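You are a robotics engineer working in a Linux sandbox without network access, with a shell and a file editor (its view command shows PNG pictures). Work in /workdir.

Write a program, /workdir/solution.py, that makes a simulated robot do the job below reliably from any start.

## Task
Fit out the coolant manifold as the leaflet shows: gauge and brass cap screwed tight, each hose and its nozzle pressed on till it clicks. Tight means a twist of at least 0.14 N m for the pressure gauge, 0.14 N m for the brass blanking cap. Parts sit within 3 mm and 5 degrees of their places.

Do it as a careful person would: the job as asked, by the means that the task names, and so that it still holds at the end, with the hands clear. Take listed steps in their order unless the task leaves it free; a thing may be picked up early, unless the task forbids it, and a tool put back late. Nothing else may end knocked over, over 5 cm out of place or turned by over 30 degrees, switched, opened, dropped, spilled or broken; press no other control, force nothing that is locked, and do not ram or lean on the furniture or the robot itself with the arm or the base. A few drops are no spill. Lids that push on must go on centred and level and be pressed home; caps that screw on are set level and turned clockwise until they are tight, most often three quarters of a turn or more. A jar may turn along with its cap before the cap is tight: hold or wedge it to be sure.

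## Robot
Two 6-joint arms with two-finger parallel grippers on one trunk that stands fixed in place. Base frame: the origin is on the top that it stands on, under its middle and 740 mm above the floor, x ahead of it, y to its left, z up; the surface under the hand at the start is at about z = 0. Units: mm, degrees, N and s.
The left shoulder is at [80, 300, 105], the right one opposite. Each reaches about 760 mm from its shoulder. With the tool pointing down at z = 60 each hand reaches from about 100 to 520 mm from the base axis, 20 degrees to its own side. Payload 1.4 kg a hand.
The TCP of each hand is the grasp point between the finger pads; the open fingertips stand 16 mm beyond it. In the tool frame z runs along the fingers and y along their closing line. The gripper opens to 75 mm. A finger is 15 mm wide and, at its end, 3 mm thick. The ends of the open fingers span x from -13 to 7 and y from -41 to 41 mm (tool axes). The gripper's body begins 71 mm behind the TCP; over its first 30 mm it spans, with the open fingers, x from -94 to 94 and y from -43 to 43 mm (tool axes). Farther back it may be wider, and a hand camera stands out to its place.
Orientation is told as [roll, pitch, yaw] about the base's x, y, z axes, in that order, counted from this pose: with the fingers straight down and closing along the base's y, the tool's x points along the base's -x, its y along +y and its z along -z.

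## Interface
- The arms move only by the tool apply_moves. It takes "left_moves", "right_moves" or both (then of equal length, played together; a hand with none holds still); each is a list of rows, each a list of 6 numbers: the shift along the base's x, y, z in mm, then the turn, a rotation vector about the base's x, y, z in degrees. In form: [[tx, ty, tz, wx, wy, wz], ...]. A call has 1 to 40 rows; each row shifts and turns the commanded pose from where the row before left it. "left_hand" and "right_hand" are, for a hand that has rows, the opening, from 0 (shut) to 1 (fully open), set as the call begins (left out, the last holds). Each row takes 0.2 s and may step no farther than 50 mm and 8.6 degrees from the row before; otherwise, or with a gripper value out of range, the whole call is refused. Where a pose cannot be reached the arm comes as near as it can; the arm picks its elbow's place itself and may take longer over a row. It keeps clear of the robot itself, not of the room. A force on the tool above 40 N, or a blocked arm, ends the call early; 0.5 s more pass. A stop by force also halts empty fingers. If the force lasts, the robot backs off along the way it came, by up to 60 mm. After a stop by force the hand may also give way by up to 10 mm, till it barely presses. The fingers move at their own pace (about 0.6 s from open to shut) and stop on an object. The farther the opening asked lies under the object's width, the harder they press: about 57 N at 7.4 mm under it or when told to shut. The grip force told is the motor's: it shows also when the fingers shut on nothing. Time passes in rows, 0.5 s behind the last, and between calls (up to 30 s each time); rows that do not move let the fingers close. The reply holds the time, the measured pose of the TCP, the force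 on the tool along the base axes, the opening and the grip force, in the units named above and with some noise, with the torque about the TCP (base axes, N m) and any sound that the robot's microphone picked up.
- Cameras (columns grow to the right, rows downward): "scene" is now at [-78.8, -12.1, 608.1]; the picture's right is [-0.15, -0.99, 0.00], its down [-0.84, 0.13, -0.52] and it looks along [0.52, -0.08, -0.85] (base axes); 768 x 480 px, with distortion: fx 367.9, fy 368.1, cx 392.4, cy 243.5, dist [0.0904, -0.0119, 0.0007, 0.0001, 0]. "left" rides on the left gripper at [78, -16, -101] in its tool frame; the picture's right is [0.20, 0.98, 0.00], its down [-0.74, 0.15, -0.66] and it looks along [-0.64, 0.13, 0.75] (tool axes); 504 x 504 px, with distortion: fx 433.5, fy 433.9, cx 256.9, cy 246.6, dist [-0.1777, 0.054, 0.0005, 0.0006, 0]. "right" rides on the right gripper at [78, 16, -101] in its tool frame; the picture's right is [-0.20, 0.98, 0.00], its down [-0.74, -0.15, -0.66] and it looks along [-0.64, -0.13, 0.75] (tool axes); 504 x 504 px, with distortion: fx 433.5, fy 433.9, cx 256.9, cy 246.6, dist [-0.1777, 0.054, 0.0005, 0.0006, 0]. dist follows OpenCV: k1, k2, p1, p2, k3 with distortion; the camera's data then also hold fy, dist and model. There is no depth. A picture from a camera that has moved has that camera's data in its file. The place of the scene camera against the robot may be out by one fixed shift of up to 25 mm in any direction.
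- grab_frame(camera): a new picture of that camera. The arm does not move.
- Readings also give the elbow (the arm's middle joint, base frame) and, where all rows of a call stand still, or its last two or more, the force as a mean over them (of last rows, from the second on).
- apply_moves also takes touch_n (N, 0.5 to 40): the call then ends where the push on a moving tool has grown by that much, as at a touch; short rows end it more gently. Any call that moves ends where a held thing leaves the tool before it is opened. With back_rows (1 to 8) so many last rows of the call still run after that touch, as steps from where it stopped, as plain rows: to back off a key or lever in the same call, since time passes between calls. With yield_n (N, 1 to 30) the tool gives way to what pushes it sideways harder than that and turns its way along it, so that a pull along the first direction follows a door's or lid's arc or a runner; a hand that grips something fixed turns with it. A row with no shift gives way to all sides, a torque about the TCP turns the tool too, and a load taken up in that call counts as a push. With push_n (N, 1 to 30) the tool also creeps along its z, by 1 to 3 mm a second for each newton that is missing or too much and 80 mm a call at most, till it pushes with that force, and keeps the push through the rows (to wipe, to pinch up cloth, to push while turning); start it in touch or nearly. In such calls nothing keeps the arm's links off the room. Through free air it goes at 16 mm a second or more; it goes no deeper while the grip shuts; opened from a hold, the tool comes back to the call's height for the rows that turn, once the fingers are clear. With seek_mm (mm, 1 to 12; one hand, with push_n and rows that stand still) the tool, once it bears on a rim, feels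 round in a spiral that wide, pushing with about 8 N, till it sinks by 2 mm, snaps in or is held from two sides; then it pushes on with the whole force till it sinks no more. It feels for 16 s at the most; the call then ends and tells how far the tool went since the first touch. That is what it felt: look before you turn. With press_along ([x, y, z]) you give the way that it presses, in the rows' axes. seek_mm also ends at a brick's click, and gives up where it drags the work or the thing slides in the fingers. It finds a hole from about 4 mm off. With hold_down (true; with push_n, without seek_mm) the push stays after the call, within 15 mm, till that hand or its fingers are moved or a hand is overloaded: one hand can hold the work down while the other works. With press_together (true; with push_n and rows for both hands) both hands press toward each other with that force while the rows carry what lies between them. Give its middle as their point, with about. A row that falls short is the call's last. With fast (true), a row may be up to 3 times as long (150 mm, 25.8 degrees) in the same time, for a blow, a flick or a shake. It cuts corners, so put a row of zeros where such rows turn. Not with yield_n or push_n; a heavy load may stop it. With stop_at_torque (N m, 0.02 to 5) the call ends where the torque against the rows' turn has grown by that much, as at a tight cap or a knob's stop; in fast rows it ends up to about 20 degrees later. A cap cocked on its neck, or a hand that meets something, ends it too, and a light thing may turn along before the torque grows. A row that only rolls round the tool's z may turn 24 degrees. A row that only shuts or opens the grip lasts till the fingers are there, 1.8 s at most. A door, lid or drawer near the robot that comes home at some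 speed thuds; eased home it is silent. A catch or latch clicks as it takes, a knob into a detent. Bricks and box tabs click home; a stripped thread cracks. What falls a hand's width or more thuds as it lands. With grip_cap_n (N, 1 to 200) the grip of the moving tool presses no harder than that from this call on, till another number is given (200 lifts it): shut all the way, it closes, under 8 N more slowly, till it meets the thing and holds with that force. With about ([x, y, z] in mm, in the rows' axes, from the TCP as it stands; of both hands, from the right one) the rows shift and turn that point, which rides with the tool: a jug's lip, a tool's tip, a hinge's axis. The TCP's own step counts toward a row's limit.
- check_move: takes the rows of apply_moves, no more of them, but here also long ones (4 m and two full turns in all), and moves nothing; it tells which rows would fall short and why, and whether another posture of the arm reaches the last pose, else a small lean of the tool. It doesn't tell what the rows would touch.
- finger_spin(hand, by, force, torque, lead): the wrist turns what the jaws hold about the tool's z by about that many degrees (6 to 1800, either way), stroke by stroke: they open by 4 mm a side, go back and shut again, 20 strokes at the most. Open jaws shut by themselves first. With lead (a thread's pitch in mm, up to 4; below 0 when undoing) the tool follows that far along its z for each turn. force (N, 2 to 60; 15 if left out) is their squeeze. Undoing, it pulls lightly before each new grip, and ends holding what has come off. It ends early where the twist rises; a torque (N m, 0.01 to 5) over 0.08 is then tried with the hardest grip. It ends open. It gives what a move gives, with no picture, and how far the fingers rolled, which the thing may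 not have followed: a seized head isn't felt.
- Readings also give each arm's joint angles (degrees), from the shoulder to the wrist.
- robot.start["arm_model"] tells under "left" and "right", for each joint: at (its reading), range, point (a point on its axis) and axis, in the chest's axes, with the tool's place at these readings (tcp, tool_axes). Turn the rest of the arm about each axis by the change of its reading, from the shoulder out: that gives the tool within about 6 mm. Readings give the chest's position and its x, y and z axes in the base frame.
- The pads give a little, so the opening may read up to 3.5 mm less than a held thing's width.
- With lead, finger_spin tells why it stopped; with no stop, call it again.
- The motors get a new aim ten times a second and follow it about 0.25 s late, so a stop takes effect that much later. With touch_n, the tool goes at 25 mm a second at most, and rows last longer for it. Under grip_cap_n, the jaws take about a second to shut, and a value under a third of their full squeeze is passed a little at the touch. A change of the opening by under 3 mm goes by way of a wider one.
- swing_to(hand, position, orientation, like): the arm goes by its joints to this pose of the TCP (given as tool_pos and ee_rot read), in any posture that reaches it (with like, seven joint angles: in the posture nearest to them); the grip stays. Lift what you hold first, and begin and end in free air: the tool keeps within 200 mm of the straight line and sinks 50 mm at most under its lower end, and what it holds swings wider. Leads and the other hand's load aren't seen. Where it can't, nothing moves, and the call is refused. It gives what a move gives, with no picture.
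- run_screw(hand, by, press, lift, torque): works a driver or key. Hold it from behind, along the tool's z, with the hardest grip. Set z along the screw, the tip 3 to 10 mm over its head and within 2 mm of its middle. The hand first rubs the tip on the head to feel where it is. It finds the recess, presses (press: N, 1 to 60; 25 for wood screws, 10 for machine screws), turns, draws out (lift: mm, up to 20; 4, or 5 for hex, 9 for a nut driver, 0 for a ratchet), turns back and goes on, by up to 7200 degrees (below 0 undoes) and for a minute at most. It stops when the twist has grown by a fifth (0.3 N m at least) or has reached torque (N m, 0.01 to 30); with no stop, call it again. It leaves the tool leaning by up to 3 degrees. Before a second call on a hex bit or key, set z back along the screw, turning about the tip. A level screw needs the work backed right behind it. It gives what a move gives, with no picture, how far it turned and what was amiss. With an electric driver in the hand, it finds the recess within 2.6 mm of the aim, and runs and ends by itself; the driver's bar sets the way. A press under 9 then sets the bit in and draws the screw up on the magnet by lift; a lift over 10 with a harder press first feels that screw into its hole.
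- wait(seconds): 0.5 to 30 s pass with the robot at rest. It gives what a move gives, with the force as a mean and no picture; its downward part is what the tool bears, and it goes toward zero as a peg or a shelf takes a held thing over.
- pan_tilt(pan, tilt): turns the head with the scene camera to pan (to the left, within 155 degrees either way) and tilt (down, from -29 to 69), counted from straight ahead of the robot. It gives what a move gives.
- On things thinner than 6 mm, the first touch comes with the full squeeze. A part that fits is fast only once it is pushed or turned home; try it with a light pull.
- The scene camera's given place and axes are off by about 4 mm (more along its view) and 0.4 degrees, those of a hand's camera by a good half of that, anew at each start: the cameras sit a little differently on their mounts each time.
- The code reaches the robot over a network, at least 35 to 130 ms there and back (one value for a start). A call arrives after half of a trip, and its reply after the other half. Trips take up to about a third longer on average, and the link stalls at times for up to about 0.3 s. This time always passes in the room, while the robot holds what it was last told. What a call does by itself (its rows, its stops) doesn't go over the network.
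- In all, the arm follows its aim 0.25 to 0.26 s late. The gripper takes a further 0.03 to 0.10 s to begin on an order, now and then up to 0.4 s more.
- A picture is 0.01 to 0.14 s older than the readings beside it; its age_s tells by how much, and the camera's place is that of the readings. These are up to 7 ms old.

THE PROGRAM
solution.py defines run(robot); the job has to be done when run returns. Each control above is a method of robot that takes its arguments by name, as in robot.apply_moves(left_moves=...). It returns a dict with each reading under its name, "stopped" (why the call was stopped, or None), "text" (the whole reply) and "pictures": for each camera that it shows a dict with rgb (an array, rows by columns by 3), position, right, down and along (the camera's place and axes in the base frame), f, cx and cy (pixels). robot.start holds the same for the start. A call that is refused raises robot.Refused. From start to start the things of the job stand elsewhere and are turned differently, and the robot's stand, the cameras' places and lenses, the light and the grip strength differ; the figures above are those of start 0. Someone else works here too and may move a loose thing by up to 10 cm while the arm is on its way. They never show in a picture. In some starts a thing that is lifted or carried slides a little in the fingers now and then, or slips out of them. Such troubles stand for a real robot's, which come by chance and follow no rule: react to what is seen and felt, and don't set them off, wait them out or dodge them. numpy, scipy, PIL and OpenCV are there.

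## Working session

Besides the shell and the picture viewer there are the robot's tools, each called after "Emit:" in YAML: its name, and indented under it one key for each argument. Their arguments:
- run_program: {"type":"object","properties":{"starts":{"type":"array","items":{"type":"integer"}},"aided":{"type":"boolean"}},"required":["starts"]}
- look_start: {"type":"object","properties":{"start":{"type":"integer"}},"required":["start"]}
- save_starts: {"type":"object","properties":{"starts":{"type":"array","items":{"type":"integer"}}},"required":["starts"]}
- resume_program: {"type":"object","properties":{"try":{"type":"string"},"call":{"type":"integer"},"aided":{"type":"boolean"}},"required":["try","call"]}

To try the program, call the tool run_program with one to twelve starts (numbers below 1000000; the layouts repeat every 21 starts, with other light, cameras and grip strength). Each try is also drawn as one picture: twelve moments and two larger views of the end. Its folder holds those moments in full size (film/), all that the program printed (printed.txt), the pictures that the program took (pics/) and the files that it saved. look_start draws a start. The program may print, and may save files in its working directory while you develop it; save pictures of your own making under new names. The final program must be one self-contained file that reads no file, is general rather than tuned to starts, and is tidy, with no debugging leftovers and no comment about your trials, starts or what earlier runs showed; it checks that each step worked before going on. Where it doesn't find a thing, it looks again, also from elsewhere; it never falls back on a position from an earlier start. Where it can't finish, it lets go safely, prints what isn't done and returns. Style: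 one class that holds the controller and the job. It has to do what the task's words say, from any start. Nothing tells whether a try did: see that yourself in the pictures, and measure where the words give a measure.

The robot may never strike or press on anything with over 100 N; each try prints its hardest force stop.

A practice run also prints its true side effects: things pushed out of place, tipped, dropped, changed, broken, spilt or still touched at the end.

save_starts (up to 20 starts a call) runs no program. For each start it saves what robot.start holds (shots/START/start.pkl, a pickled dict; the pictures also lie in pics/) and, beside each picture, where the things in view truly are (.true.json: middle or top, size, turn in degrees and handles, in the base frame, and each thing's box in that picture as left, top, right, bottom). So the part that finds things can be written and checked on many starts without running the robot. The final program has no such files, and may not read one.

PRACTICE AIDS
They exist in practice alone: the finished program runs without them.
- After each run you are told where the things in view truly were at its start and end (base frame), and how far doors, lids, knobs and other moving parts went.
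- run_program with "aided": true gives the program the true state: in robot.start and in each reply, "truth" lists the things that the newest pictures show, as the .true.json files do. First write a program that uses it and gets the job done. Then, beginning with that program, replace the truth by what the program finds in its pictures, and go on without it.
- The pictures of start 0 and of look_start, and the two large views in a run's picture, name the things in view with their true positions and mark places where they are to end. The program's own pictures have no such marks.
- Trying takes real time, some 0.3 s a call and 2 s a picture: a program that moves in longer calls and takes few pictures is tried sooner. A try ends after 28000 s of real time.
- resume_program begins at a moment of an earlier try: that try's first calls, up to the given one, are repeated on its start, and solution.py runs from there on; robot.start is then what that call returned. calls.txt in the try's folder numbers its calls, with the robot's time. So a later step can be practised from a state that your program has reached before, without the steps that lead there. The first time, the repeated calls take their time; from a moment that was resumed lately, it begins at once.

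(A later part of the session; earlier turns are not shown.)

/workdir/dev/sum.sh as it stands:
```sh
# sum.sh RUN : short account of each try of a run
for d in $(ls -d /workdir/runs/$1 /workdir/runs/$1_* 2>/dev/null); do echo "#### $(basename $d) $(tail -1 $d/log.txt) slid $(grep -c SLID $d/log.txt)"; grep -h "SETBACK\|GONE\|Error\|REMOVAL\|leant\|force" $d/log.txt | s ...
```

Emit:
run_program:
  starts: [63,65,66,67,68,69,70,71,72,73,74,82]
  aided: true

```text
start 63: the program ran to its end; ended at 734 s after 471 calls; force stops 0; side effects: none; picture: runs/039_start63/film.png
truly, at the start (base frame, mm): pressure gauge middle [188.0, -225.0, 17.0], turned 12.0 degrees; brass blanking cap middle [420.0, -483.0, 8.0], turned -177.0 degrees; long coolant hose middle [432.0, 16.0, 63.0], turned -67.0 degrees; medium coolant hose middle [383.0, -5.0, 49.0], turned -67.0 degrees; short coolant hose middle [399.0, -161.0, 25.0], turned 22.0 degrees; needle nozzle middle [420.0, -353.0, 20.0], turned 165.0 degrees; shower nozzle middle [306.0, -199.0, 16.0], turned 20.0 degrees; wide nozzle middle [198.0, -289.0, 14.0], turned 86.0 degrees; yellow collet middle [419.0, 182.0, 23.0], turned -90.0 degrees; blue collet middle [363.0, 182.0, 23.0], turned -90.0 degrees; blue collet middle [307.0, 182.0, 23.0], turned -90.0 degrees; knurled collet nut middle [255.0, 289.0, 11.0], turned -90.0 degrees; nozzle peg board middle [340.0, -425.0, 9.0], turned -90.0 degrees; ball stylus middle [419.0, 128.0, 47.0], turned -90.0 degrees; spot drill middle [363.0, 128.0, 43.0], turned -90.0 degrees; collet block middle [335.0, 155.0, 9.0], turned -90.0 degrees
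truly, at the end (base frame, mm): pressure gauge middle [340.0, -120.0, 51.0], turned 82.0 degrees; brass blanking cap middle [340.0, -320.0, 42.0], turned 148.0 degrees; long coolant hose middle [340.0, -220.0, 89.0], turned -138.0 degrees; medium coolant hose middle [340.0, -178.0, 75.0], turned -98.0 degrees; short coolant hose middle [340.0, -262.0, 61.0], turned 13.0 degrees; needle nozzle middle [340.0, -220.0, 154.0], turned -164.0 degrees; shower nozzle middle [340.0, -178.0, 122.0], turned -12.0 degrees; wide nozzle middle [340.0, -262.0, 92.0], turned -114.0 degrees; blue collet middle [363.0, 182.0, 23.0], turned -90.0 degrees; blue collet middle [307.0, 182.0, 23.0], turned -90.0 degrees; spot drill middle [363.0, 128.0, 43.0], turned -90.0 degrees; edge finder middle [251.0, 128.0, 45.0], turned -90.0 degrees; knurled collet nut middle [255.0, 289.0, 11.0], turned -90.0 degrees; engraving point middle [307.0, 128.0, 42.0], turned -90.0 degrees; yellow collet middle [419.0, 182.0, 23.0], turned -90.0 degrees; yellow collet middle [251.0, 182.0, 23.0], turned -90.0 degrees
Setback in fit: it is not where it was
The manifold is fitted out.

start 65: the program ran to its end; ended at 1035 s after 644 calls; force stops 2, the hardest at 44 N; side effects: none; picture: runs/039_start65/film.png
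truly, at the start (base frame, mm): pressure gauge middle [436.0, -100.0, 17.0], turned -51.0 degrees; brass blanking cap middle [414.0, -241.0, 8.0], turned -37.0 degrees; long coolant hose middle [289.0, -25.0, 63.0], turned -61.0 degrees; medium coolant hose middle [241.0, -51.0, 49.0], turned -61.0 degrees; short coolant hose middle [245.0, -188.0, 25.0], turned 161.0 degrees; shower nozzle middle [227.0, -267.0, 16.0], turned -132.0 degrees; yellow collet middle [419.0, 182.0, 23.0], turned -90.0 degrees; blue collet middle [363.0, 182.0, 23.0], turned -90.0 degrees; blue collet middle [307.0, 182.0, 23.0], turned -90.0 degrees; knurled collet nut middle [255.0, 289.0, 11.0], turned -90.0 degrees; nozzle peg board middle [340.0, -425.0, 9.0], turned -90.0 degrees; ball stylus middle [419.0, 128.0, 47.0], turned -90.0 degrees; spot drill middle [363.0, 128.0, 43.0], turned -90.0 degrees; knurled collet nut middle [255.0, 363.0, 11.0], turned -90.0 degrees; collet block middle [335.0, 155.0, 9.0], turned -90.0 degrees; engraving point middle [307.0, 128.0, 42.0], turned -90.0 degrees
truly, at the end (base frame, mm): pressure gauge middle [340.0, -120.0, 51.0], turned 118.0 degrees; brass blanking cap middle [340.0, -320.0, 42.0], turned 121.0 degrees; long coolant hose middle [340.0, -220.0, 89.0], turned -142.0 degrees; medium coolant hose middle [340.0, -178.0, 75.0], turned -111.0 degrees; short coolant hose middle [340.0, -262.0, 61.0], turned -90.0 degrees; needle nozzle middle [340.0, -220.0, 154.0], turned 34.0 degrees; shower nozzle middle [340.0, -178.0, 122.0], turned -161.0 degrees; wide nozzle middle [340.0, -262.0, 92.0], turned 175.0 degrees; blue collet middle [363.0, 182.0, 23.0], turned -90.0 degrees; blue collet middle [307.0, 182.0, 23.0], turned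 -90.0 degrees; spot drill middle [363.0, 128.0, 43.0], turned -90.0 degrees; knurled collet nut middle [255.0, 289.0, 11.0], turned -90.0 degrees; edge finder middle [251.0, 128.0, 45.0], turned -90.0 degrees; yellow collet middle [419.0, 182.0, 23.0], turned -90.0 degrees; engraving point middle [307.0, 128.0, 42.0], turned -90.0 degrees; ball stylus middle [419.0, 128.0, 47.0], turned -90.0 degrees
Setback in fit: it is not where it was
Setback in fit: it does not click
Setback in fit: the hand does not get to its place
Setback in fit: the hand does not get to its place
The manifold is fitted out.

start 66: the program ran to its end; ended at 736 s after 468 calls; force stops 0; side effects: none; picture: runs/039_start66/film.png
truly, at the start (base frame, mm): pressure gauge middle [239.0, -349.0, 17.0], turned -4.0 degrees; brass blanking cap middle [235.0, -186.0, 8.0], turned -88.0 degrees; long coolant hose middle [421.0, -51.0, 63.0], turned -101.0 degrees; medium coolant hose middle [368.0, -41.0, 49.0], turned -101.0 degrees; short coolant hose middle [178.0, -135.0, 25.0], turned -49.0 degrees; needle nozzle middle [272.0, -267.0, 20.0], turned 138.0 degrees; shower nozzle middle [443.0, -166.0, 16.0], turned -111.0 degrees; wide nozzle middle [455.0, -257.0, 14.0], turned 166.0 degrees; yellow collet middle [419.0, 182.0, 23.0], turned -90.0 degrees; blue collet middle [363.0, 182.0, 23.0], turned -90.0 degrees; blue collet middle [307.0, 182.0, 23.0], turned -90.0 degrees; knurled collet nut middle [255.0, 289.0, 11.0], turned -90.0 degrees; nozzle peg board middle [340.0, -425.0, 9.0], turned -90.0 degrees; ball stylus middle [419.0, 128.0, 47.0], turned -90.0 degrees; spot drill middle [363.0, 128.0, 43.0], turned -90.0 degrees; collet block middle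 [335.0, 155.0, 9.0], turned -90.0 degrees
truly, at the end (base frame, mm): pressure gauge middle [340.0, -120.0, 51.0], turned 15.0 degrees; brass blanking cap middle [340.0, -320.0, 42.0], turned -178.0 degrees; long coolant hose middle [340.0, -220.0, 89.0], turned 135.0 degrees; medium coolant hose middle [340.0, -178.0, 75.0], turned 99.0 degrees; short coolant hose middle [340.0, -262.0, 61.0], turned 20.0 degrees; needle nozzle middle [340.0, -220.0, 154.0], turned -134.0 degrees; shower nozzle middle [340.0, -178.0, 122.0], turned -21.0 degrees; wide nozzle middle [340.0, -262.0, 92.0], turned 176.0 degrees; blue collet middle [363.0, 182.0, 23.0], turned -90.0 degrees; blue collet middle [307.0, 182.0, 23.0], turned -90.0 degrees; spot drill middle [363.0, 128.0, 43.0], turned -90.0 degrees; knurled collet nut middle [255.0, 289.0, 11.0], turned -90.0 degrees; yellow collet middle [419.0, 182.0, 23.0], turned -90.0 degrees; edge finder middle [251.0, 128.0, 45.0], turned -90.0 degrees; engraving point middle [307.0, 128.0, 42.0], turned -90.0 degrees; ball stylus middle [419.0, 128.0, 47.0], turned -90.0 degrees
The manifold is fitted out.

start 67: the program ran to its end; ended at 872 s after 539 calls; force stops 0; side effects: none; picture: runs/039_start67/film.png
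truly, at the start (base frame, mm): pressure gauge middle [458.0, 69.0, 17.0], turned -95.0 degrees; brass blanking cap middle [412.0, -292.0, 8.0], turned -34.0 degrees; long coolant hose middle [331.0, -26.0, 63.0], turned -70.0 degrees; medium coolant hose middle [280.0, -44.0, 49.0], turned -70.0 degrees; short coolant hose middle [348.0, -165.0, 25.0], turned 158.0 degrees; needle nozzle middle [231.0, -263.0, 20.0], turned -151.0 degrees; wide nozzle middle [125.0, -270.0, 14.0], turned 105.0 degrees; yellow collet middle [369.0, 182.0, 23.0], turned -90.0 degrees; coolant manifold leaflet middle [557.0, -260.0, 133.0], turned -94.0 degrees; blue collet middle [313.0, 182.0, 23.0], turned -90.0 degrees; tool holder leaflet middle [539.0, 400.0, 133.0], turned -90.0 degrees; ball stylus middle [369.0, 128.0, 47.0], turned -90.0 degrees; spot drill middle [313.0, 128.0, 43.0], turned -90.0 degrees; blue collet middle [257.0, 182.0, 23.0], turned -90.0 degrees; nozzle peg board middle [290.0, -425.0, 9.0], turned -90.0 degrees; collet block middle [285.0, 155.0, 9.0], turned -90.0 degrees
truly, at the end (base frame, mm): pressure gauge middle [290.0, -120.0, 51.0], turned 155.0 degrees; brass blanking cap middle [290.0, -320.0, 42.0], turned -94.0 degrees; long coolant hose middle [290.0, -220.0, 89.0], turned -70.0 degrees; medium coolant hose middle [290.0, -178.0, 75.0], turned -121.0 degrees; short coolant hose middle [290.0, -262.0, 61.0], turned 129.0 degrees; needle nozzle middle [290.0, -220.0, 154.0], turned -82.0 degrees; shower nozzle middle [290.0, -178.0, 122.0], turned 159.0 degrees; wide nozzle middle [290.0, -262.0, 92.0], turned 35.0 degrees; tool holder leaflet middle [539.0, 400.0, 133.0], turned -90.0 degrees; blue collet middle [313.0, 182.0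, 23.0], turned -90.0 degrees; yellow collet middle [369.0, 182.0, 23.0], turned -90.0 degrees; ball stylus middle [369.0, 128.0, 47.0], turned -90.0 degrees; spot drill middle [313.0, 128.0, 43.0], turned -90.0 degrees; coolant manifold leaflet middle [557.0, -260.0, 133.0], turned -94.0 degrees; blue collet middle [257.0, 182.0, 23.0], turned -90.0 degrees; engraving point middle [257.0, 128.0, 42.0], turned -90.0 degrees
Setback in fit: no free way
The manifold is fitted out.

start 68: the program ran to its end; ended at 779 s after 466 calls; force stops 0; side effects: none; picture: runs/039_start68/film.png
truly, at the start (base frame, mm): pressure gauge middle [89.0, -47.0, 17.0], turned 144.0 degrees; brass blanking cap middle [119.0, -108.0, 8.0], turned -84.0 degrees; long coolant hose middle [374.0, -33.0, 63.0], turned -89.0 degrees; medium coolant hose middle [320.0, -34.0, 49.0], turned -89.0 degrees; short coolant hose middle [443.0, 69.0, 25.0], turned 100.0 degrees; needle nozzle middle [359.0, -113.0, 20.0], turned 88.0 degrees; shower nozzle middle [371.0, -352.0, 16.0], turned 122.0 degrees; wide nozzle middle [348.0, -188.0, 14.0], turned 2.0 degrees; coolant manifold leaflet middle [540.0, -238.0, 133.0], turned -84.0 degrees; yellow collet middle [369.0, 182.0, 23.0], turned -90.0 degrees; blue collet middle [313.0, 182.0, 23.0], turned -90.0 degrees; tool holder leaflet middle [539.0, 400.0, 133.0], turned -90.0 degrees; ball stylus middle [369.0, 128.0, 47.0], turned -90.0 degrees; spot drill middle [313.0, 128.0, 43.0], turned -90.0 degrees; blue collet middle [257.0, 182.0, 23.0], turned -90.0 degrees; nozzle peg board middle [290.0, -425.0, 9.0], turned -90.0 degrees
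truly, at the end (base frame, mm): pressure gauge middle [290.0, -120.0, 51.0], turned -146.0 degrees; brass blanking cap middle [290.0, -320.0, 42.0], turned 6.0 degrees; long coolant hose middle [290.0, -220.0, 89.0], turned -148.0 degrees; medium coolant hose middle [290.0, -178.0, 75.0], turned -159.0 degrees; short coolant hose middle [290.0, -262.0, 61.0], turned 111.0 degrees; needle nozzle middle [290.0, -220.0, 154.0], turned -10.0 degrees; shower nozzle middle [290.0, -178.0, 122.0], turned -150.0 degrees; wide nozzle middle [290.0, -262.0, 92.0], turned 172.0 degrees; tool holder leaflet middle [539.0, 400.0, 133.0], turned -90.0 degrees; blue collet middle [313.0, 182.0, 23.0], turned -90.0 degrees; yellow collet middle [369.0, 182.0, 23.0], turned -90.0 degrees; ball stylus middle [369.0, 128.0, 47.0], turned -90.0 degrees; spot drill middle [313.0, 128.0, 43.0], turned -90.0 degrees; coolant manifold leaflet middle [540.0, -238.0, 133.0], turned -84.0 degrees; blue collet middle [257.0, 182.0, 23.0], turned -90.0 degrees; engraving point middle [257.0, 128.0, 42.0], turned -90.0 degrees
The manifold is fitted out.

start 69: the program ran to its end; ended at 756 s after 491 calls; force stops 0; side effects: none; picture: runs/039_start69/film.png
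truly, at the start (base frame, mm): pressure gauge middle [445.0, -71.0, 17.0], turned -3.0 degrees; long coolant hose middle [305.0, -44.0, 63.0], turned -73.0 degrees; medium coolant hose middle [254.0, -60.0, 49.0], turned -73.0 degrees; short coolant hose middle [247.0, -154.0, 25.0], turned 8.0 degrees; shower nozzle middle [232.0, -255.0, 16.0], turned -50.0 degrees; wide nozzle middle [279.0, -343.0, 14.0], turned -128.0 degrees; yellow collet middle [419.0, 182.0, 23.0], turned -90.0 degrees; blue collet middle [363.0, 182.0, 23.0], turned -90.0 degrees; blue collet middle [307.0, 182.0, 23.0], turned -90.0 degrees; knurled collet nut middle [255.0, 289.0, 11.0], turned -90.0 degrees; nozzle peg board middle [340.0, -425.0, 9.0], turned -90.0 degrees; ball stylus middle [419.0, 128.0, 47.0], turned -90.0 degrees; spot drill middle [363.0, 128.0, 43.0], turned -90.0 degrees; knurled collet nut middle [255.0, 363.0, 11.0], turned -90.0 degrees; collet block middle [335.0, 155.0, 9.0], turned -90.0 degrees; yellow collet middle [251.0, 182.0, 23.0], turned -90.0 degrees
truly, at the end (base frame, mm): pressure gauge middle [340.0, -120.0, 51.0], turned -84.0 degrees; brass blanking cap middle [340.0, -320.0, 42.0], turned 35.0 degrees; long coolant hose middle [340.0, -220.0, 89.0], turned 169.0 degrees; medium coolant hose middle [340.0, -178.0, 75.0], turned -42.0 degrees; short coolant hose middle [340.0, -262.0, 61.0], turned 78.0 degrees; needle nozzle middle [340.0, -220.0, 154.0], turned -75.0 degrees; shower nozzle middle [340.0, -178.0, 122.0], turned 59.0 degrees; wide nozzle middle [340.0, -262.0, 92.0], turned -69.0 degrees; blue collet middle [307.0, 182.0, 23.0], turned -90.0 degrees; blue collet middle [363.0, 182.0, 23.0], turned -90.0 degrees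; spot drill middle [363.0, 128.0, 43.0], turned -90.0 degrees; knurled collet nut middle [255.0, 289.0, 11.0], turned -90.0 degrees; edge finder middle [251.0, 128.0, 45.0], turned -90.0 degrees; engraving point middle [307.0, 128.0, 42.0], turned -90.0 degrees; yellow collet middle [251.0, 182.0, 23.0], turned -90.0 degrees; yellow collet middle [419.0, 182.0, 23.0], turned -90.0 degrees
The manifold is fitted out.

start 70: the program ran to its end; ended at 780 s after 498 calls; force stops 0; side effects: none; picture: runs/039_start70/film.png
truly, at the start (base frame, mm): pressure gauge middle [128.0, -121.0, 17.0], turned -83.0 degrees; brass blanking cap middle [208.0, -434.0, 14.0], turned -17.0 degrees; long coolant hose middle [290.0, -43.0, 63.0], turned -91.0 degrees; medium coolant hose middle [236.0, -42.0, 49.0], turned -91.0 degrees; short coolant hose middle [233.0, -205.0, 25.0], turned 5.0 degrees; needle nozzle middle [336.0, -502.0, 20.0], turned 111.0 degrees; shower nozzle middle [381.0, -514.0, 16.0], turned 152.0 degrees; wide nozzle middle [366.0, -270.0, 14.0], turned -63.0 degrees; yellow collet middle [369.0, 182.0, 23.0], turned -90.0 degrees; blue collet middle [313.0, 182.0, 23.0], turned -90.0 degrees; tool holder leaflet middle [539.0, 400.0, 133.0], turned -90.0 degrees; ball stylus middle [369.0, 128.0, 47.0], turned -90.0 degrees; blue collet middle [257.0, 182.0, 23.0], turned -90.0 degrees; spot drill middle [313.0, 128.0, 43.0], turned -90.0 degrees; collet block middle [285.0, 155.0, 9.0], turned -90.0 degrees; knurled collet nut middle [205.0, 289.0, 11.0], turned -90.0 degrees
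truly, at the end (base frame, mm): pressure gauge middle [290.0, -120.0, 51.0], turned -113.0 degrees; brass blanking cap middle [290.0, -320.0, 42.0], turned 106.0 degrees; long coolant hose middle [290.0, -220.0, 89.0], turned -141.0 degrees; medium coolant hose middle [290.0, -178.0, 75.0], turned -121.0 degrees; short coolant hose middle [290.0, -262.0, 61.0], turned 93.0 degrees; needle nozzle middle [290.0, -220.0, 154.0], turned 102.0 degrees; shower nozzle middle [290.0, -178.0, 122.0], turned -49.0 degrees; wide nozzle middle [290.0, -262.0, 92.0], turned -53.0 degrees; tool holder leaflet middle [539.0, 400.0, 133.0], turned -90.0 degrees; coolant manifold leaflet middle [555.0, -193.0, 133.0], turned -93.0 degrees; blue collet middle [313.0, 182.0, 23.0], turned -90.0 degrees; yellow collet middle [369.0, 182.0, 23.0], turned -90.0 degrees; ball stylus middle [369.0, 128.0, 47.0], turned -90.0 degrees; spot drill middle [313.0, 128.0, 43.0], turned -90.0 degrees; blue collet middle [257.0, 182.0, 23.0], turned -90.0 degrees; engraving point middle [257.0, 128.0, 42.0], turned -90.0 degrees
Setback in fit: it is not where it was
The manifold is fitted out.

start 71: the program ran to its end; ended at 782 s after 502 calls; force stops 0; side effects: none; picture: runs/039_start71/film.png
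truly, at the start (base frame, mm): pressure gauge middle [426.0, -109.0, 17.0], turned -109.0 degrees; brass blanking cap middle [240.0, -246.0, 8.0], turned 65.0 degrees; long coolant hose middle [532.0, 121.0, 63.0], turned -76.0 degrees; medium coolant hose middle [480.0, 108.0, 49.0], turned -76.0 degrees; short coolant hose middle [210.0, -75.0, 25.0], turned 147.0 degrees; needle nozzle middle [412.0, -167.0, 20.0], turned 18.0 degrees; shower nozzle middle [224.0, -149.0, 16.0], turned -69.0 degrees; wide nozzle middle [288.0, -205.0, 14.0], turned -86.0 degrees; yellow collet middle [419.0, 282.0, 23.0], turned -90.0 degrees; blue collet middle [363.0, 282.0, 23.0], turned -90.0 degrees; ball stylus middle [419.0, 228.0, 47.0], turned -90.0 degrees; spot drill middle [363.0, 228.0, 43.0], turned -90.0 degrees; blue collet middle [307.0, 282.0, 23.0], turned -90.0 degrees; collet block middle [335.0, 255.0, 9.0], turned -90.0 degrees; nozzle peg board middle [340.0, -325.0, 9.0], turned -90.0 degrees; engraving point middle [307.0, 228.0, 42.0], turned -90.0 degrees
truly, at the end (base frame, mm): pressure gauge middle [340.0, -20.0, 51.0], turned 113.0 degrees; brass blanking cap middle [340.0, -220.0, 42.0], turned -136.0 degrees; long coolant hose middle [340.0, -120.0, 89.0], turned -76.0 degrees; medium coolant hose middle [340.0, -78.0, 75.0], turned -96.0 degrees; short coolant hose middle [340.0, -162.0, 61.0], turned -105.0 degrees; needle nozzle middle [340.0, -120.0, 154.0], turned -41.0 degrees; shower nozzle middle [340.0, -78.0, 122.0], turned 30.0 degrees; wide nozzle middle [340.0, -162.0, 92.0], turned 23.0 degrees; spot drill middle [363.0, 228.0, 43.0], turned -90.0 degrees; ball stylus middle [419.0, 228.0, 47.0], turned -90.0 degrees; engraving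 point middle [307.0, 228.0, 42.0], turned -90.0 degrees; edge finder middle [251.0, 228.0, 45.0], turned -90.0 degrees; blue collet middle [363.0, 282.0, 23.0], turned -90.0 degrees; blue collet middle [307.0, 282.0, 23.0], turned -90.0 degrees; yellow collet middle [419.0, 282.0, 23.0], turned -90.0 degrees; yellow collet middle [251.0, 282.0, 23.0], turned -90.0 degrees
The manifold is fitted out.

start 72: the program ran to its end; ended at 707 s after 445 calls; force stops 0; side effects: none; picture: runs/039_start72/film.png
truly, at the start (base frame, mm): pressure gauge middle [231.0, -99.0, 17.0], turned -81.0 degrees; brass blanking cap middle [166.0, -169.0, 8.0], turned 58.0 degrees; long coolant hose middle [493.0, 56.0, 63.0], turned -105.0 degrees; medium coolant hose middle [441.0, 70.0, 49.0], turned -105.0 degrees; short coolant hose middle [106.0, -85.0, 25.0], turned -33.0 degrees; needle nozzle middle [254.0, -308.0, 20.0], turned 128.0 degrees; shower nozzle middle [433.0, -176.0, 16.0], turned 88.0 degrees; wide nozzle middle [273.0, -258.0, 14.0], turned 42.0 degrees; yellow collet middle [419.0, 232.0, 23.0], turned -90.0 degrees; blue collet middle [363.0, 232.0, 23.0], turned -90.0 degrees; blue collet middle [307.0, 232.0, 23.0], turned -90.0 degrees; ball stylus middle [419.0, 178.0, 47.0], turned -90.0 degrees; spot drill middle [363.0, 178.0, 43.0], turned -90.0 degrees; collet block middle [335.0, 205.0, 9.0], turned -90.0 degrees; nozzle peg board middle [340.0, -375.0, 9.0], turned -90.0 degrees; engraving point middle [307.0, 178.0, 42.0], turned -90.0 degrees
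truly, at the end (base frame, mm): pressure gauge middle [340.0, -70.0, 51.0], turned -2.0 degrees; brass blanking cap middle [340.0, -270.0, 42.0], turned 78.0 degrees; long coolant hose middle [340.0, -170.0, 89.0], turned -106.0 degrees; medium coolant hose middle [340.0, -128.0, 75.0], turned 133.0 degrees; short coolant hose middle [340.0, -212.0, 61.0], turned -15.0 degrees; needle nozzle middle [340.0, -170.0, 154.0], turned -134.0 degrees; shower nozzle middle [340.0, -128.0, 122.0], turned 98.0 degrees; wide nozzle middle [340.0, -212.0, 92.0], turned 161.0 degrees; nozzle peg board middle [340.0, -375.0, 9.0], turned -90.0 degrees; coolant manifold leaflet middle [619.0, -214.0, 133.0], turned -89.0 degrees; spot drill middle [363.0, 178.0, 43.0], turned -90.0 degrees; edge finder middle [251.0, 178.0, 45.0], turned -90.0 degrees; blue collet middle [307.0, 232.0, 23.0], turned -90.0 degrees; engraving point middle [307.0, 178.0, 42.0], turned -90.0 degrees; blue collet middle [363.0, 232.0, 23.0], turned -90.0 degrees; ball stylus middle [419.0, 178.0, 47.0], turned -90.0 degrees
The manifold is fitted out.

start 73: the program ran to its end; ended at 747 s after 473 calls; force stops 0; side effects: none; picture: runs/039_start73/film.png
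truly, at the start (base frame, mm): pressure gauge middle [248.0, -170.0, 17.0], turned 132.0 degrees; brass blanking cap middle [432.0, -255.0, 8.0], turned -123.0 degrees; long coolant hose middle [407.0, -5.0, 63.0], turned -84.0 degrees; medium coolant hose middle [354.0, -10.0, 49.0], turned -84.0 degrees; short coolant hose middle [279.0, -113.0, 25.0], turned 159.0 degrees; needle nozzle middle [173.0, -326.0, 20.0], turned 169.0 degrees; yellow collet middle [419.0, 182.0, 23.0], turned -90.0 degrees; blue collet middle [363.0, 182.0, 23.0], turned -90.0 degrees; blue collet middle [307.0, 182.0, 23.0], turned -90.0 degrees; knurled collet nut middle [255.0, 289.0, 11.0], turned -90.0 degrees; nozzle peg board middle [340.0, -425.0, 9.0], turned -90.0 degrees; knurled collet nut middle [255.0, 363.0, 11.0], turned -90.0 degrees; ball stylus middle [419.0, 128.0, 47.0], turned -90.0 degrees; spot drill middle [363.0, 128.0, 43.0], turned -90.0 degrees; collet block middle [335.0, 155.0, 9.0], turned -90.0 degrees; yellow collet middle [251.0, 182.0, 23.0], turned -90.0 degrees
truly, at the end (base frame, mm): pressure gauge middle [340.0, -120.0, 51.0], turned 112.0 degrees; brass blanking cap middle [340.0, -320.0, 42.0], turned 17.0 degrees; long coolant hose middle [340.0, -220.0, 89.0], turned 158.0 degrees; medium coolant hose middle [340.0, -178.0, 75.0], turned 127.0 degrees; short coolant hose middle [340.0, -262.0, 61.0], turned -172.0 degrees; needle nozzle middle [340.0, -220.0, 154.0], turned -91.0 degrees; shower nozzle middle [340.0, -178.0, 122.0], turned 173.0 degrees; wide nozzle middle [340.0, -262.0, 92.0], turned -158.0 degrees; blue collet middle [307.0, 182.0, 23.0], turned -90.0 degrees; blue collet middle [363.0, 182.0, 23.0], turned -90.0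 degrees; knurled collet nut middle [255.0, 289.0, 11.0], turned -90.0 degrees; spot drill middle [363.0, 128.0, 43.0], turned -90.0 degrees; edge finder middle [251.0, 128.0, 45.0], turned -90.0 degrees; engraving point middle [307.0, 128.0, 42.0], turned -90.0 degrees; knurled collet nut middle [255.0, 363.0, 11.0], turned -90.0 degrees; yellow collet middle [251.0, 182.0, 23.0], turned -90.0 degrees
The manifold is fitted out.

start 74: the program ran to its end; ended at 745 s after 468 calls; force stops 0; side effects: none; picture: runs/039_start74/film.png
truly, at the start (base frame, mm): pressure gauge middle [214.0, 326.0, 17.0], turned -147.0 degrees; brass blanking cap middle [205.0, 155.0, 8.0], turned -7.0 degrees; long coolant hose middle [525.0, 251.0, 63.0], turned -149.0 degrees; medium coolant hose middle [497.0, 297.0, 49.0], turned -149.0 degrees; short coolant hose middle [407.0, 164.0, 25.0], turned -82.0 degrees; needle nozzle middle [344.0, 142.0, 20.0], turned -92.0 degrees; shower nozzle middle [345.0, 64.0, 16.0], turned 120.0 degrees; wide nozzle middle [135.0, -72.0, 14.0], turned 79.0 degrees; hose peg board middle [482.0, 320.0, 9.0], turned -149.0 degrees; spot drill middle [559.0, 400.0, 43.0], turned -135.0 degrees; edge finder middle [480.0, 479.0, 45.0], turned -135.0 degrees; ball stylus middle [599.0, 360.0, 47.0], turned -135.0 degrees; collet block middle [559.0, 438.0, 9.0], turned -135.0 degrees; blue collet middle [558.0, 477.0, 23.0], turned -135.0 degrees; yellow collet middle [518.0, 517.0, 23.0], turned -135.0 degrees; yellow collet middle [637.0, 398.0, 23.0], turned -135.0 degrees
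truly, at the end (base frame, mm): pressure gauge middle [368.0, 240.0, 51.0], turned -127.0 degrees; brass blanking cap middle [226.0, 99.0, 42.0], turned 152.0 degrees; long coolant hose middle [297.0, 170.0, 89.0], turned 93.0 degrees; medium coolant hose middle [327.0, 199.0, 75.0], turned 71.0 degrees; short coolant hose middle [267.0, 140.0, 61.0], turned -92.0 degrees; needle nozzle middle [297.0, 170.0, 154.0], turned 39.0 degrees; shower nozzle middle [327.0, 199.0, 122.0], turned 20.0 degrees; wide nozzle middle [267.0, 140.0, 92.0], turned -162.0 degrees
The manifold is fitted out.

start 82: the program ran to its end; ended at 819 s after 502 calls; force stops 0; side effects: none; picture: runs/039_start82/film.png
truly, at the start (base frame, mm): pressure gauge middle [448.0, -122.0, 17.0], turned -130.0 degrees; brass blanking cap middle [378.0, -71.0, 8.0], turned -121.0 degrees; long coolant hose middle [520.0, 93.0, 63.0], turned -88.0 degrees; medium coolant hose middle [466.0, 91.0, 49.0], turned -88.0 degrees; short coolant hose middle [283.0, -195.0, 8.0], turned 85.0 degrees; needle nozzle middle [350.0, -411.0, 20.0], turned 42.0 degrees; shower nozzle middle [211.0, -192.0, 16.0], turned -92.0 degrees; wide nozzle middle [264.0, -348.0, 24.0], turned 39.0 degrees; yellow collet middle [419.0, 282.0, 23.0], turned -90.0 degrees; blue collet middle [363.0, 282.0, 23.0], turned -90.0 degrees; ball stylus middle [419.0, 228.0, 47.0], turned -90.0 degrees; spot drill middle [363.0, 228.0, 43.0], turned -90.0 degrees; blue collet middle [307.0, 282.0, 23.0], turned -90.0 degrees; collet block middle [335.0, 255.0, 9.0], turned -90.0 degrees; engraving point middle [307.0, 228.0, 42.0], turned -90.0 degrees; yellow collet middle [251.0, 282.0,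 23.0], turned -90.0 degrees
truly, at the end (base frame, mm): pressure gauge middle [340.0, -20.0, 51.0], turned 49.0 degrees; brass blanking cap middle [340.0, -220.0, 42.0], turned -58.0 degrees; long coolant hose middle [340.0, -120.0, 89.0], turned -88.0 degrees; medium coolant hose middle [340.0, -78.0, 75.0], turned -99.0 degrees; short coolant hose middle [340.0, -162.0, 61.0], turned 52.0 degrees; needle nozzle middle [340.0, -120.0, 154.0], turned 141.0 degrees; shower nozzle middle [340.0, -78.0, 122.0], turned 47.0 degrees; wide nozzle middle [340.0, -162.0, 92.0], turned 89.0 degrees; spot drill middle [363.0, 228.0, 43.0], turned -90.0 degrees; edge finder middle [251.0, 228.0, 45.0], turned -90.0 degrees; engraving point middle [307.0, 228.0, 42.0], turned -90.0 degrees; ball stylus middle [419.0, 228.0, 47.0], turned -90.0 degrees; blue collet middle [363.0, 282.0, 23.0], turned -90.0 degrees; blue collet middle [307.0, 282.0, 23.0], turned -90.0 degrees; nozzle peg board middle [252.0, -335.0, 9.0], turned -97.0 degrees; yellow collet middle [419.0, 282.0, 23.0], turned -90.0 degrees
Setback in fit: it is not where it was
The manifold is fitted out.
```

```bash
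cd /workdir/dev; sh sum.sh 039 6 | grep -v "^The manifold\|^needle"; grep -n "not where" -B8 -A150 ../runs/039_start65/log.txt | grep -v "loose\|spot" | sed 's/ M \[[^]]*\]//' | cut -c1-190 | head -20;  grep -n "SETBACK\|STOPPED\|LOCATE" ../runs/039_start65/log.txt | cut -c1-150
```

```text
#### 039_start63 real time 978 cpu 65 MB 279 slid 1
      1 ('it is not where it was')
turned 1079 1086
#### 039_start65 real time 1331 cpu 91 MB 288 slid 1
      1 ('it is not where it was')
      1 REMOVAL NEED(-212,-98|1.9) none 13.8s
      1 ('it does not click')
      1 STOPPED stopped in row 18 (right hand): the force on the tool passed its limit at 40 N (the readings are from after the stop); the
      1   453 r 40  15.7 51.7 ['stops so far: 1, the hardest at 40 N', 'stopped in row 18 (right hand): the force on the tool passed its l
      1 STOPPED stopped in row 13 (right hand): the force on the tool passed its limit at 44 N (the readings are from after the stop); the
turned 1079 1082
#### 039_start66 real time 1026 cpu 72 MB 306 slid 0
turned 1078 1082
#### 039_start67 real time 1172 cpu 98 MB 292 slid 0
      1 REMOVAL PRES(169,289|1.9) right 15 lean 27 h 26 to [-171.6 -254.8    0. ] cost 4 detour 100 10.5s
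      1 REMOVAL WIDE(-165,-50|1.8) none 10.1s
      1 ('no free way')
turned 1083 1085
#### 039_start68 real time 1071 cpu 66 MB 249 slid 2
turned 1081 1264
#### 039_start69 real time 1021 cpu 64 MB 283 slid 0
turned 1080 1106
#### 039_start70 real time 1038 cpu 84 MB 295 slid 0
      1 REMOVAL BRAS~33(-83,-217|1.8) right 16 lean 2 h 15 to [ -64.5 -311.1    0. ] cost 10 detour 100 7.8s
      1 ('it is not where it was')
turned 1080 1098
#### 039_start71 real time 1023 cpu 57 MB 281 slid 0
turned 1081 1085
#### 039_start72 real time 965 cpu 60 MB 290 slid 0
turned 1078 1084
#### 039_start73 real time 1004 cpu 58 MB 287 slid 0
turned 1078 1091
#### 039_start74 real time 1028 cpu 91 MB 295 slid 0
      1 REMOVAL NEED(53,14|1.8) left 14 lean 11 h 13 to [-130.8   64.5    0. ] cost 7 detour 100 26.7s
turned 1078 1089
#### 039_start82 real time 1071 cpu 77 MB 301 slid 1
      1 REMOVAL SHOR~90(-57,-75|1.8) right 2 lean -45 h 32 to [-129.7   25.9    0. ] cost 17 detour 100 19.5s
      1 ('it is not where it was')
turned 1080 1101
125-114 view 17 right placed [-0.1 -0.4  0.1  0.1  0.1 -0. ]
126-   found BRAS(75,-22|1.8) bras~23(207,71|1.6)
128-DIRECT BRAS(75,-22|1.8) 10 cost 1.3 lean 0 h 11 1.1s
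129-  115 r 1 {'right_hand': 0.58} t 228.8 p [ 20.5  32.5 114.9] F [ 0.  -0.1 -0.3] o 43.9 0.1 
130-  117 r 9  t 231.3 p [ 74.6 -18.6  53.5] F [-0.2 -0.1 -0.3] o 43.9 0.0 
131-118 view 18 right placed [0.2 0.9 0.3 0.1 0.  0.1]
132-   grades share 0.00 match 0.00 shown 1.00 fill -1.00 | share 0.00 match 0.00 shown 1.00 fill -1.00 |
133:SETBACK Setback('it is not where it was')
134-STATE st118.pkl call 118
135-  119 r 1 {'right_hand': 0.59} t 232.2 p [ 74.6 -18.4  53.2] F [-0.1 -0.6  0.7] o 43.9 0.0 
136-  120 r 7  t 234.2 p [ 73.6 -18.9  87.3] F [-0.8 -0.4 -0.9] o 43.9 0.0 
137-==== LOCATE brass blanking cap
138-STATE st120.pkl call 120
139-  122 r 21  t 239.2 p [ -9.5 -80.6 461.9] F [-0.5 -0.   0.5] o 43.9 0.2 
140-123 scene 19
141-   found bras(145,-74|0.8) show(-114,-46|0.8) shor(-97,32|0.8) long(-45,195|0.8) medi(-93,169|0.8)
143-  125 r 15  t 244.0 p [ 25.3  34.2 110.4] F [ 0.4 -1.3 -0.6] o 43.9 0.1 
144-126 view 20 right placed [ 0.2 -0.4  0.4  0.  -0.   0. ]
145-   found BRAS(147,-75|1.8) bras~86(212,70|1.5)
147-  128 r 5  t 246.2 p [108.   -7.3 110.3] F [-1.4 -0.1  0.1] o 43.9 0.2 
16:==== LOCATE pressure gauge
118:==== LOCATE brass blanking cap
133:SETBACK Setback('it is not where it was')
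137:==== LOCATE brass blanking cap
237:==== LOCATE medium hose
252:==== LOCATE short hose
263:==== LOCATE needle nozzle
286:==== LOCATE shower nozzle
297:==== LOCATE wide nozzle
308:==== LOCATE long hose
357:==== LOCATE medium hose
400:==== LOCATE short hose
448:==== LOCATE needle nozzle
571:SETBACK Setback('it does not click')
573:STOPPED stopped in row 18 (right hand): the force on the tool passed its limit at 40 N (the readings are from after the stop); the commanded pose 
581:STOPPED stopped in row 13 (right hand): the force on the tool passed its limit at 44 N (the readings are from after the stop); the commanded pose 
597:==== LOCATE needle nozzle
640:==== LOCATE shower nozzle
684:==== LOCATE wide nozzle
727:SETBACK Setback('the hand does not get to its place')
731:==== LOCATE wide nozzle
760:SETBACK Setback('the hand does not get to its place')
764:==== LOCATE wide nozzle
```

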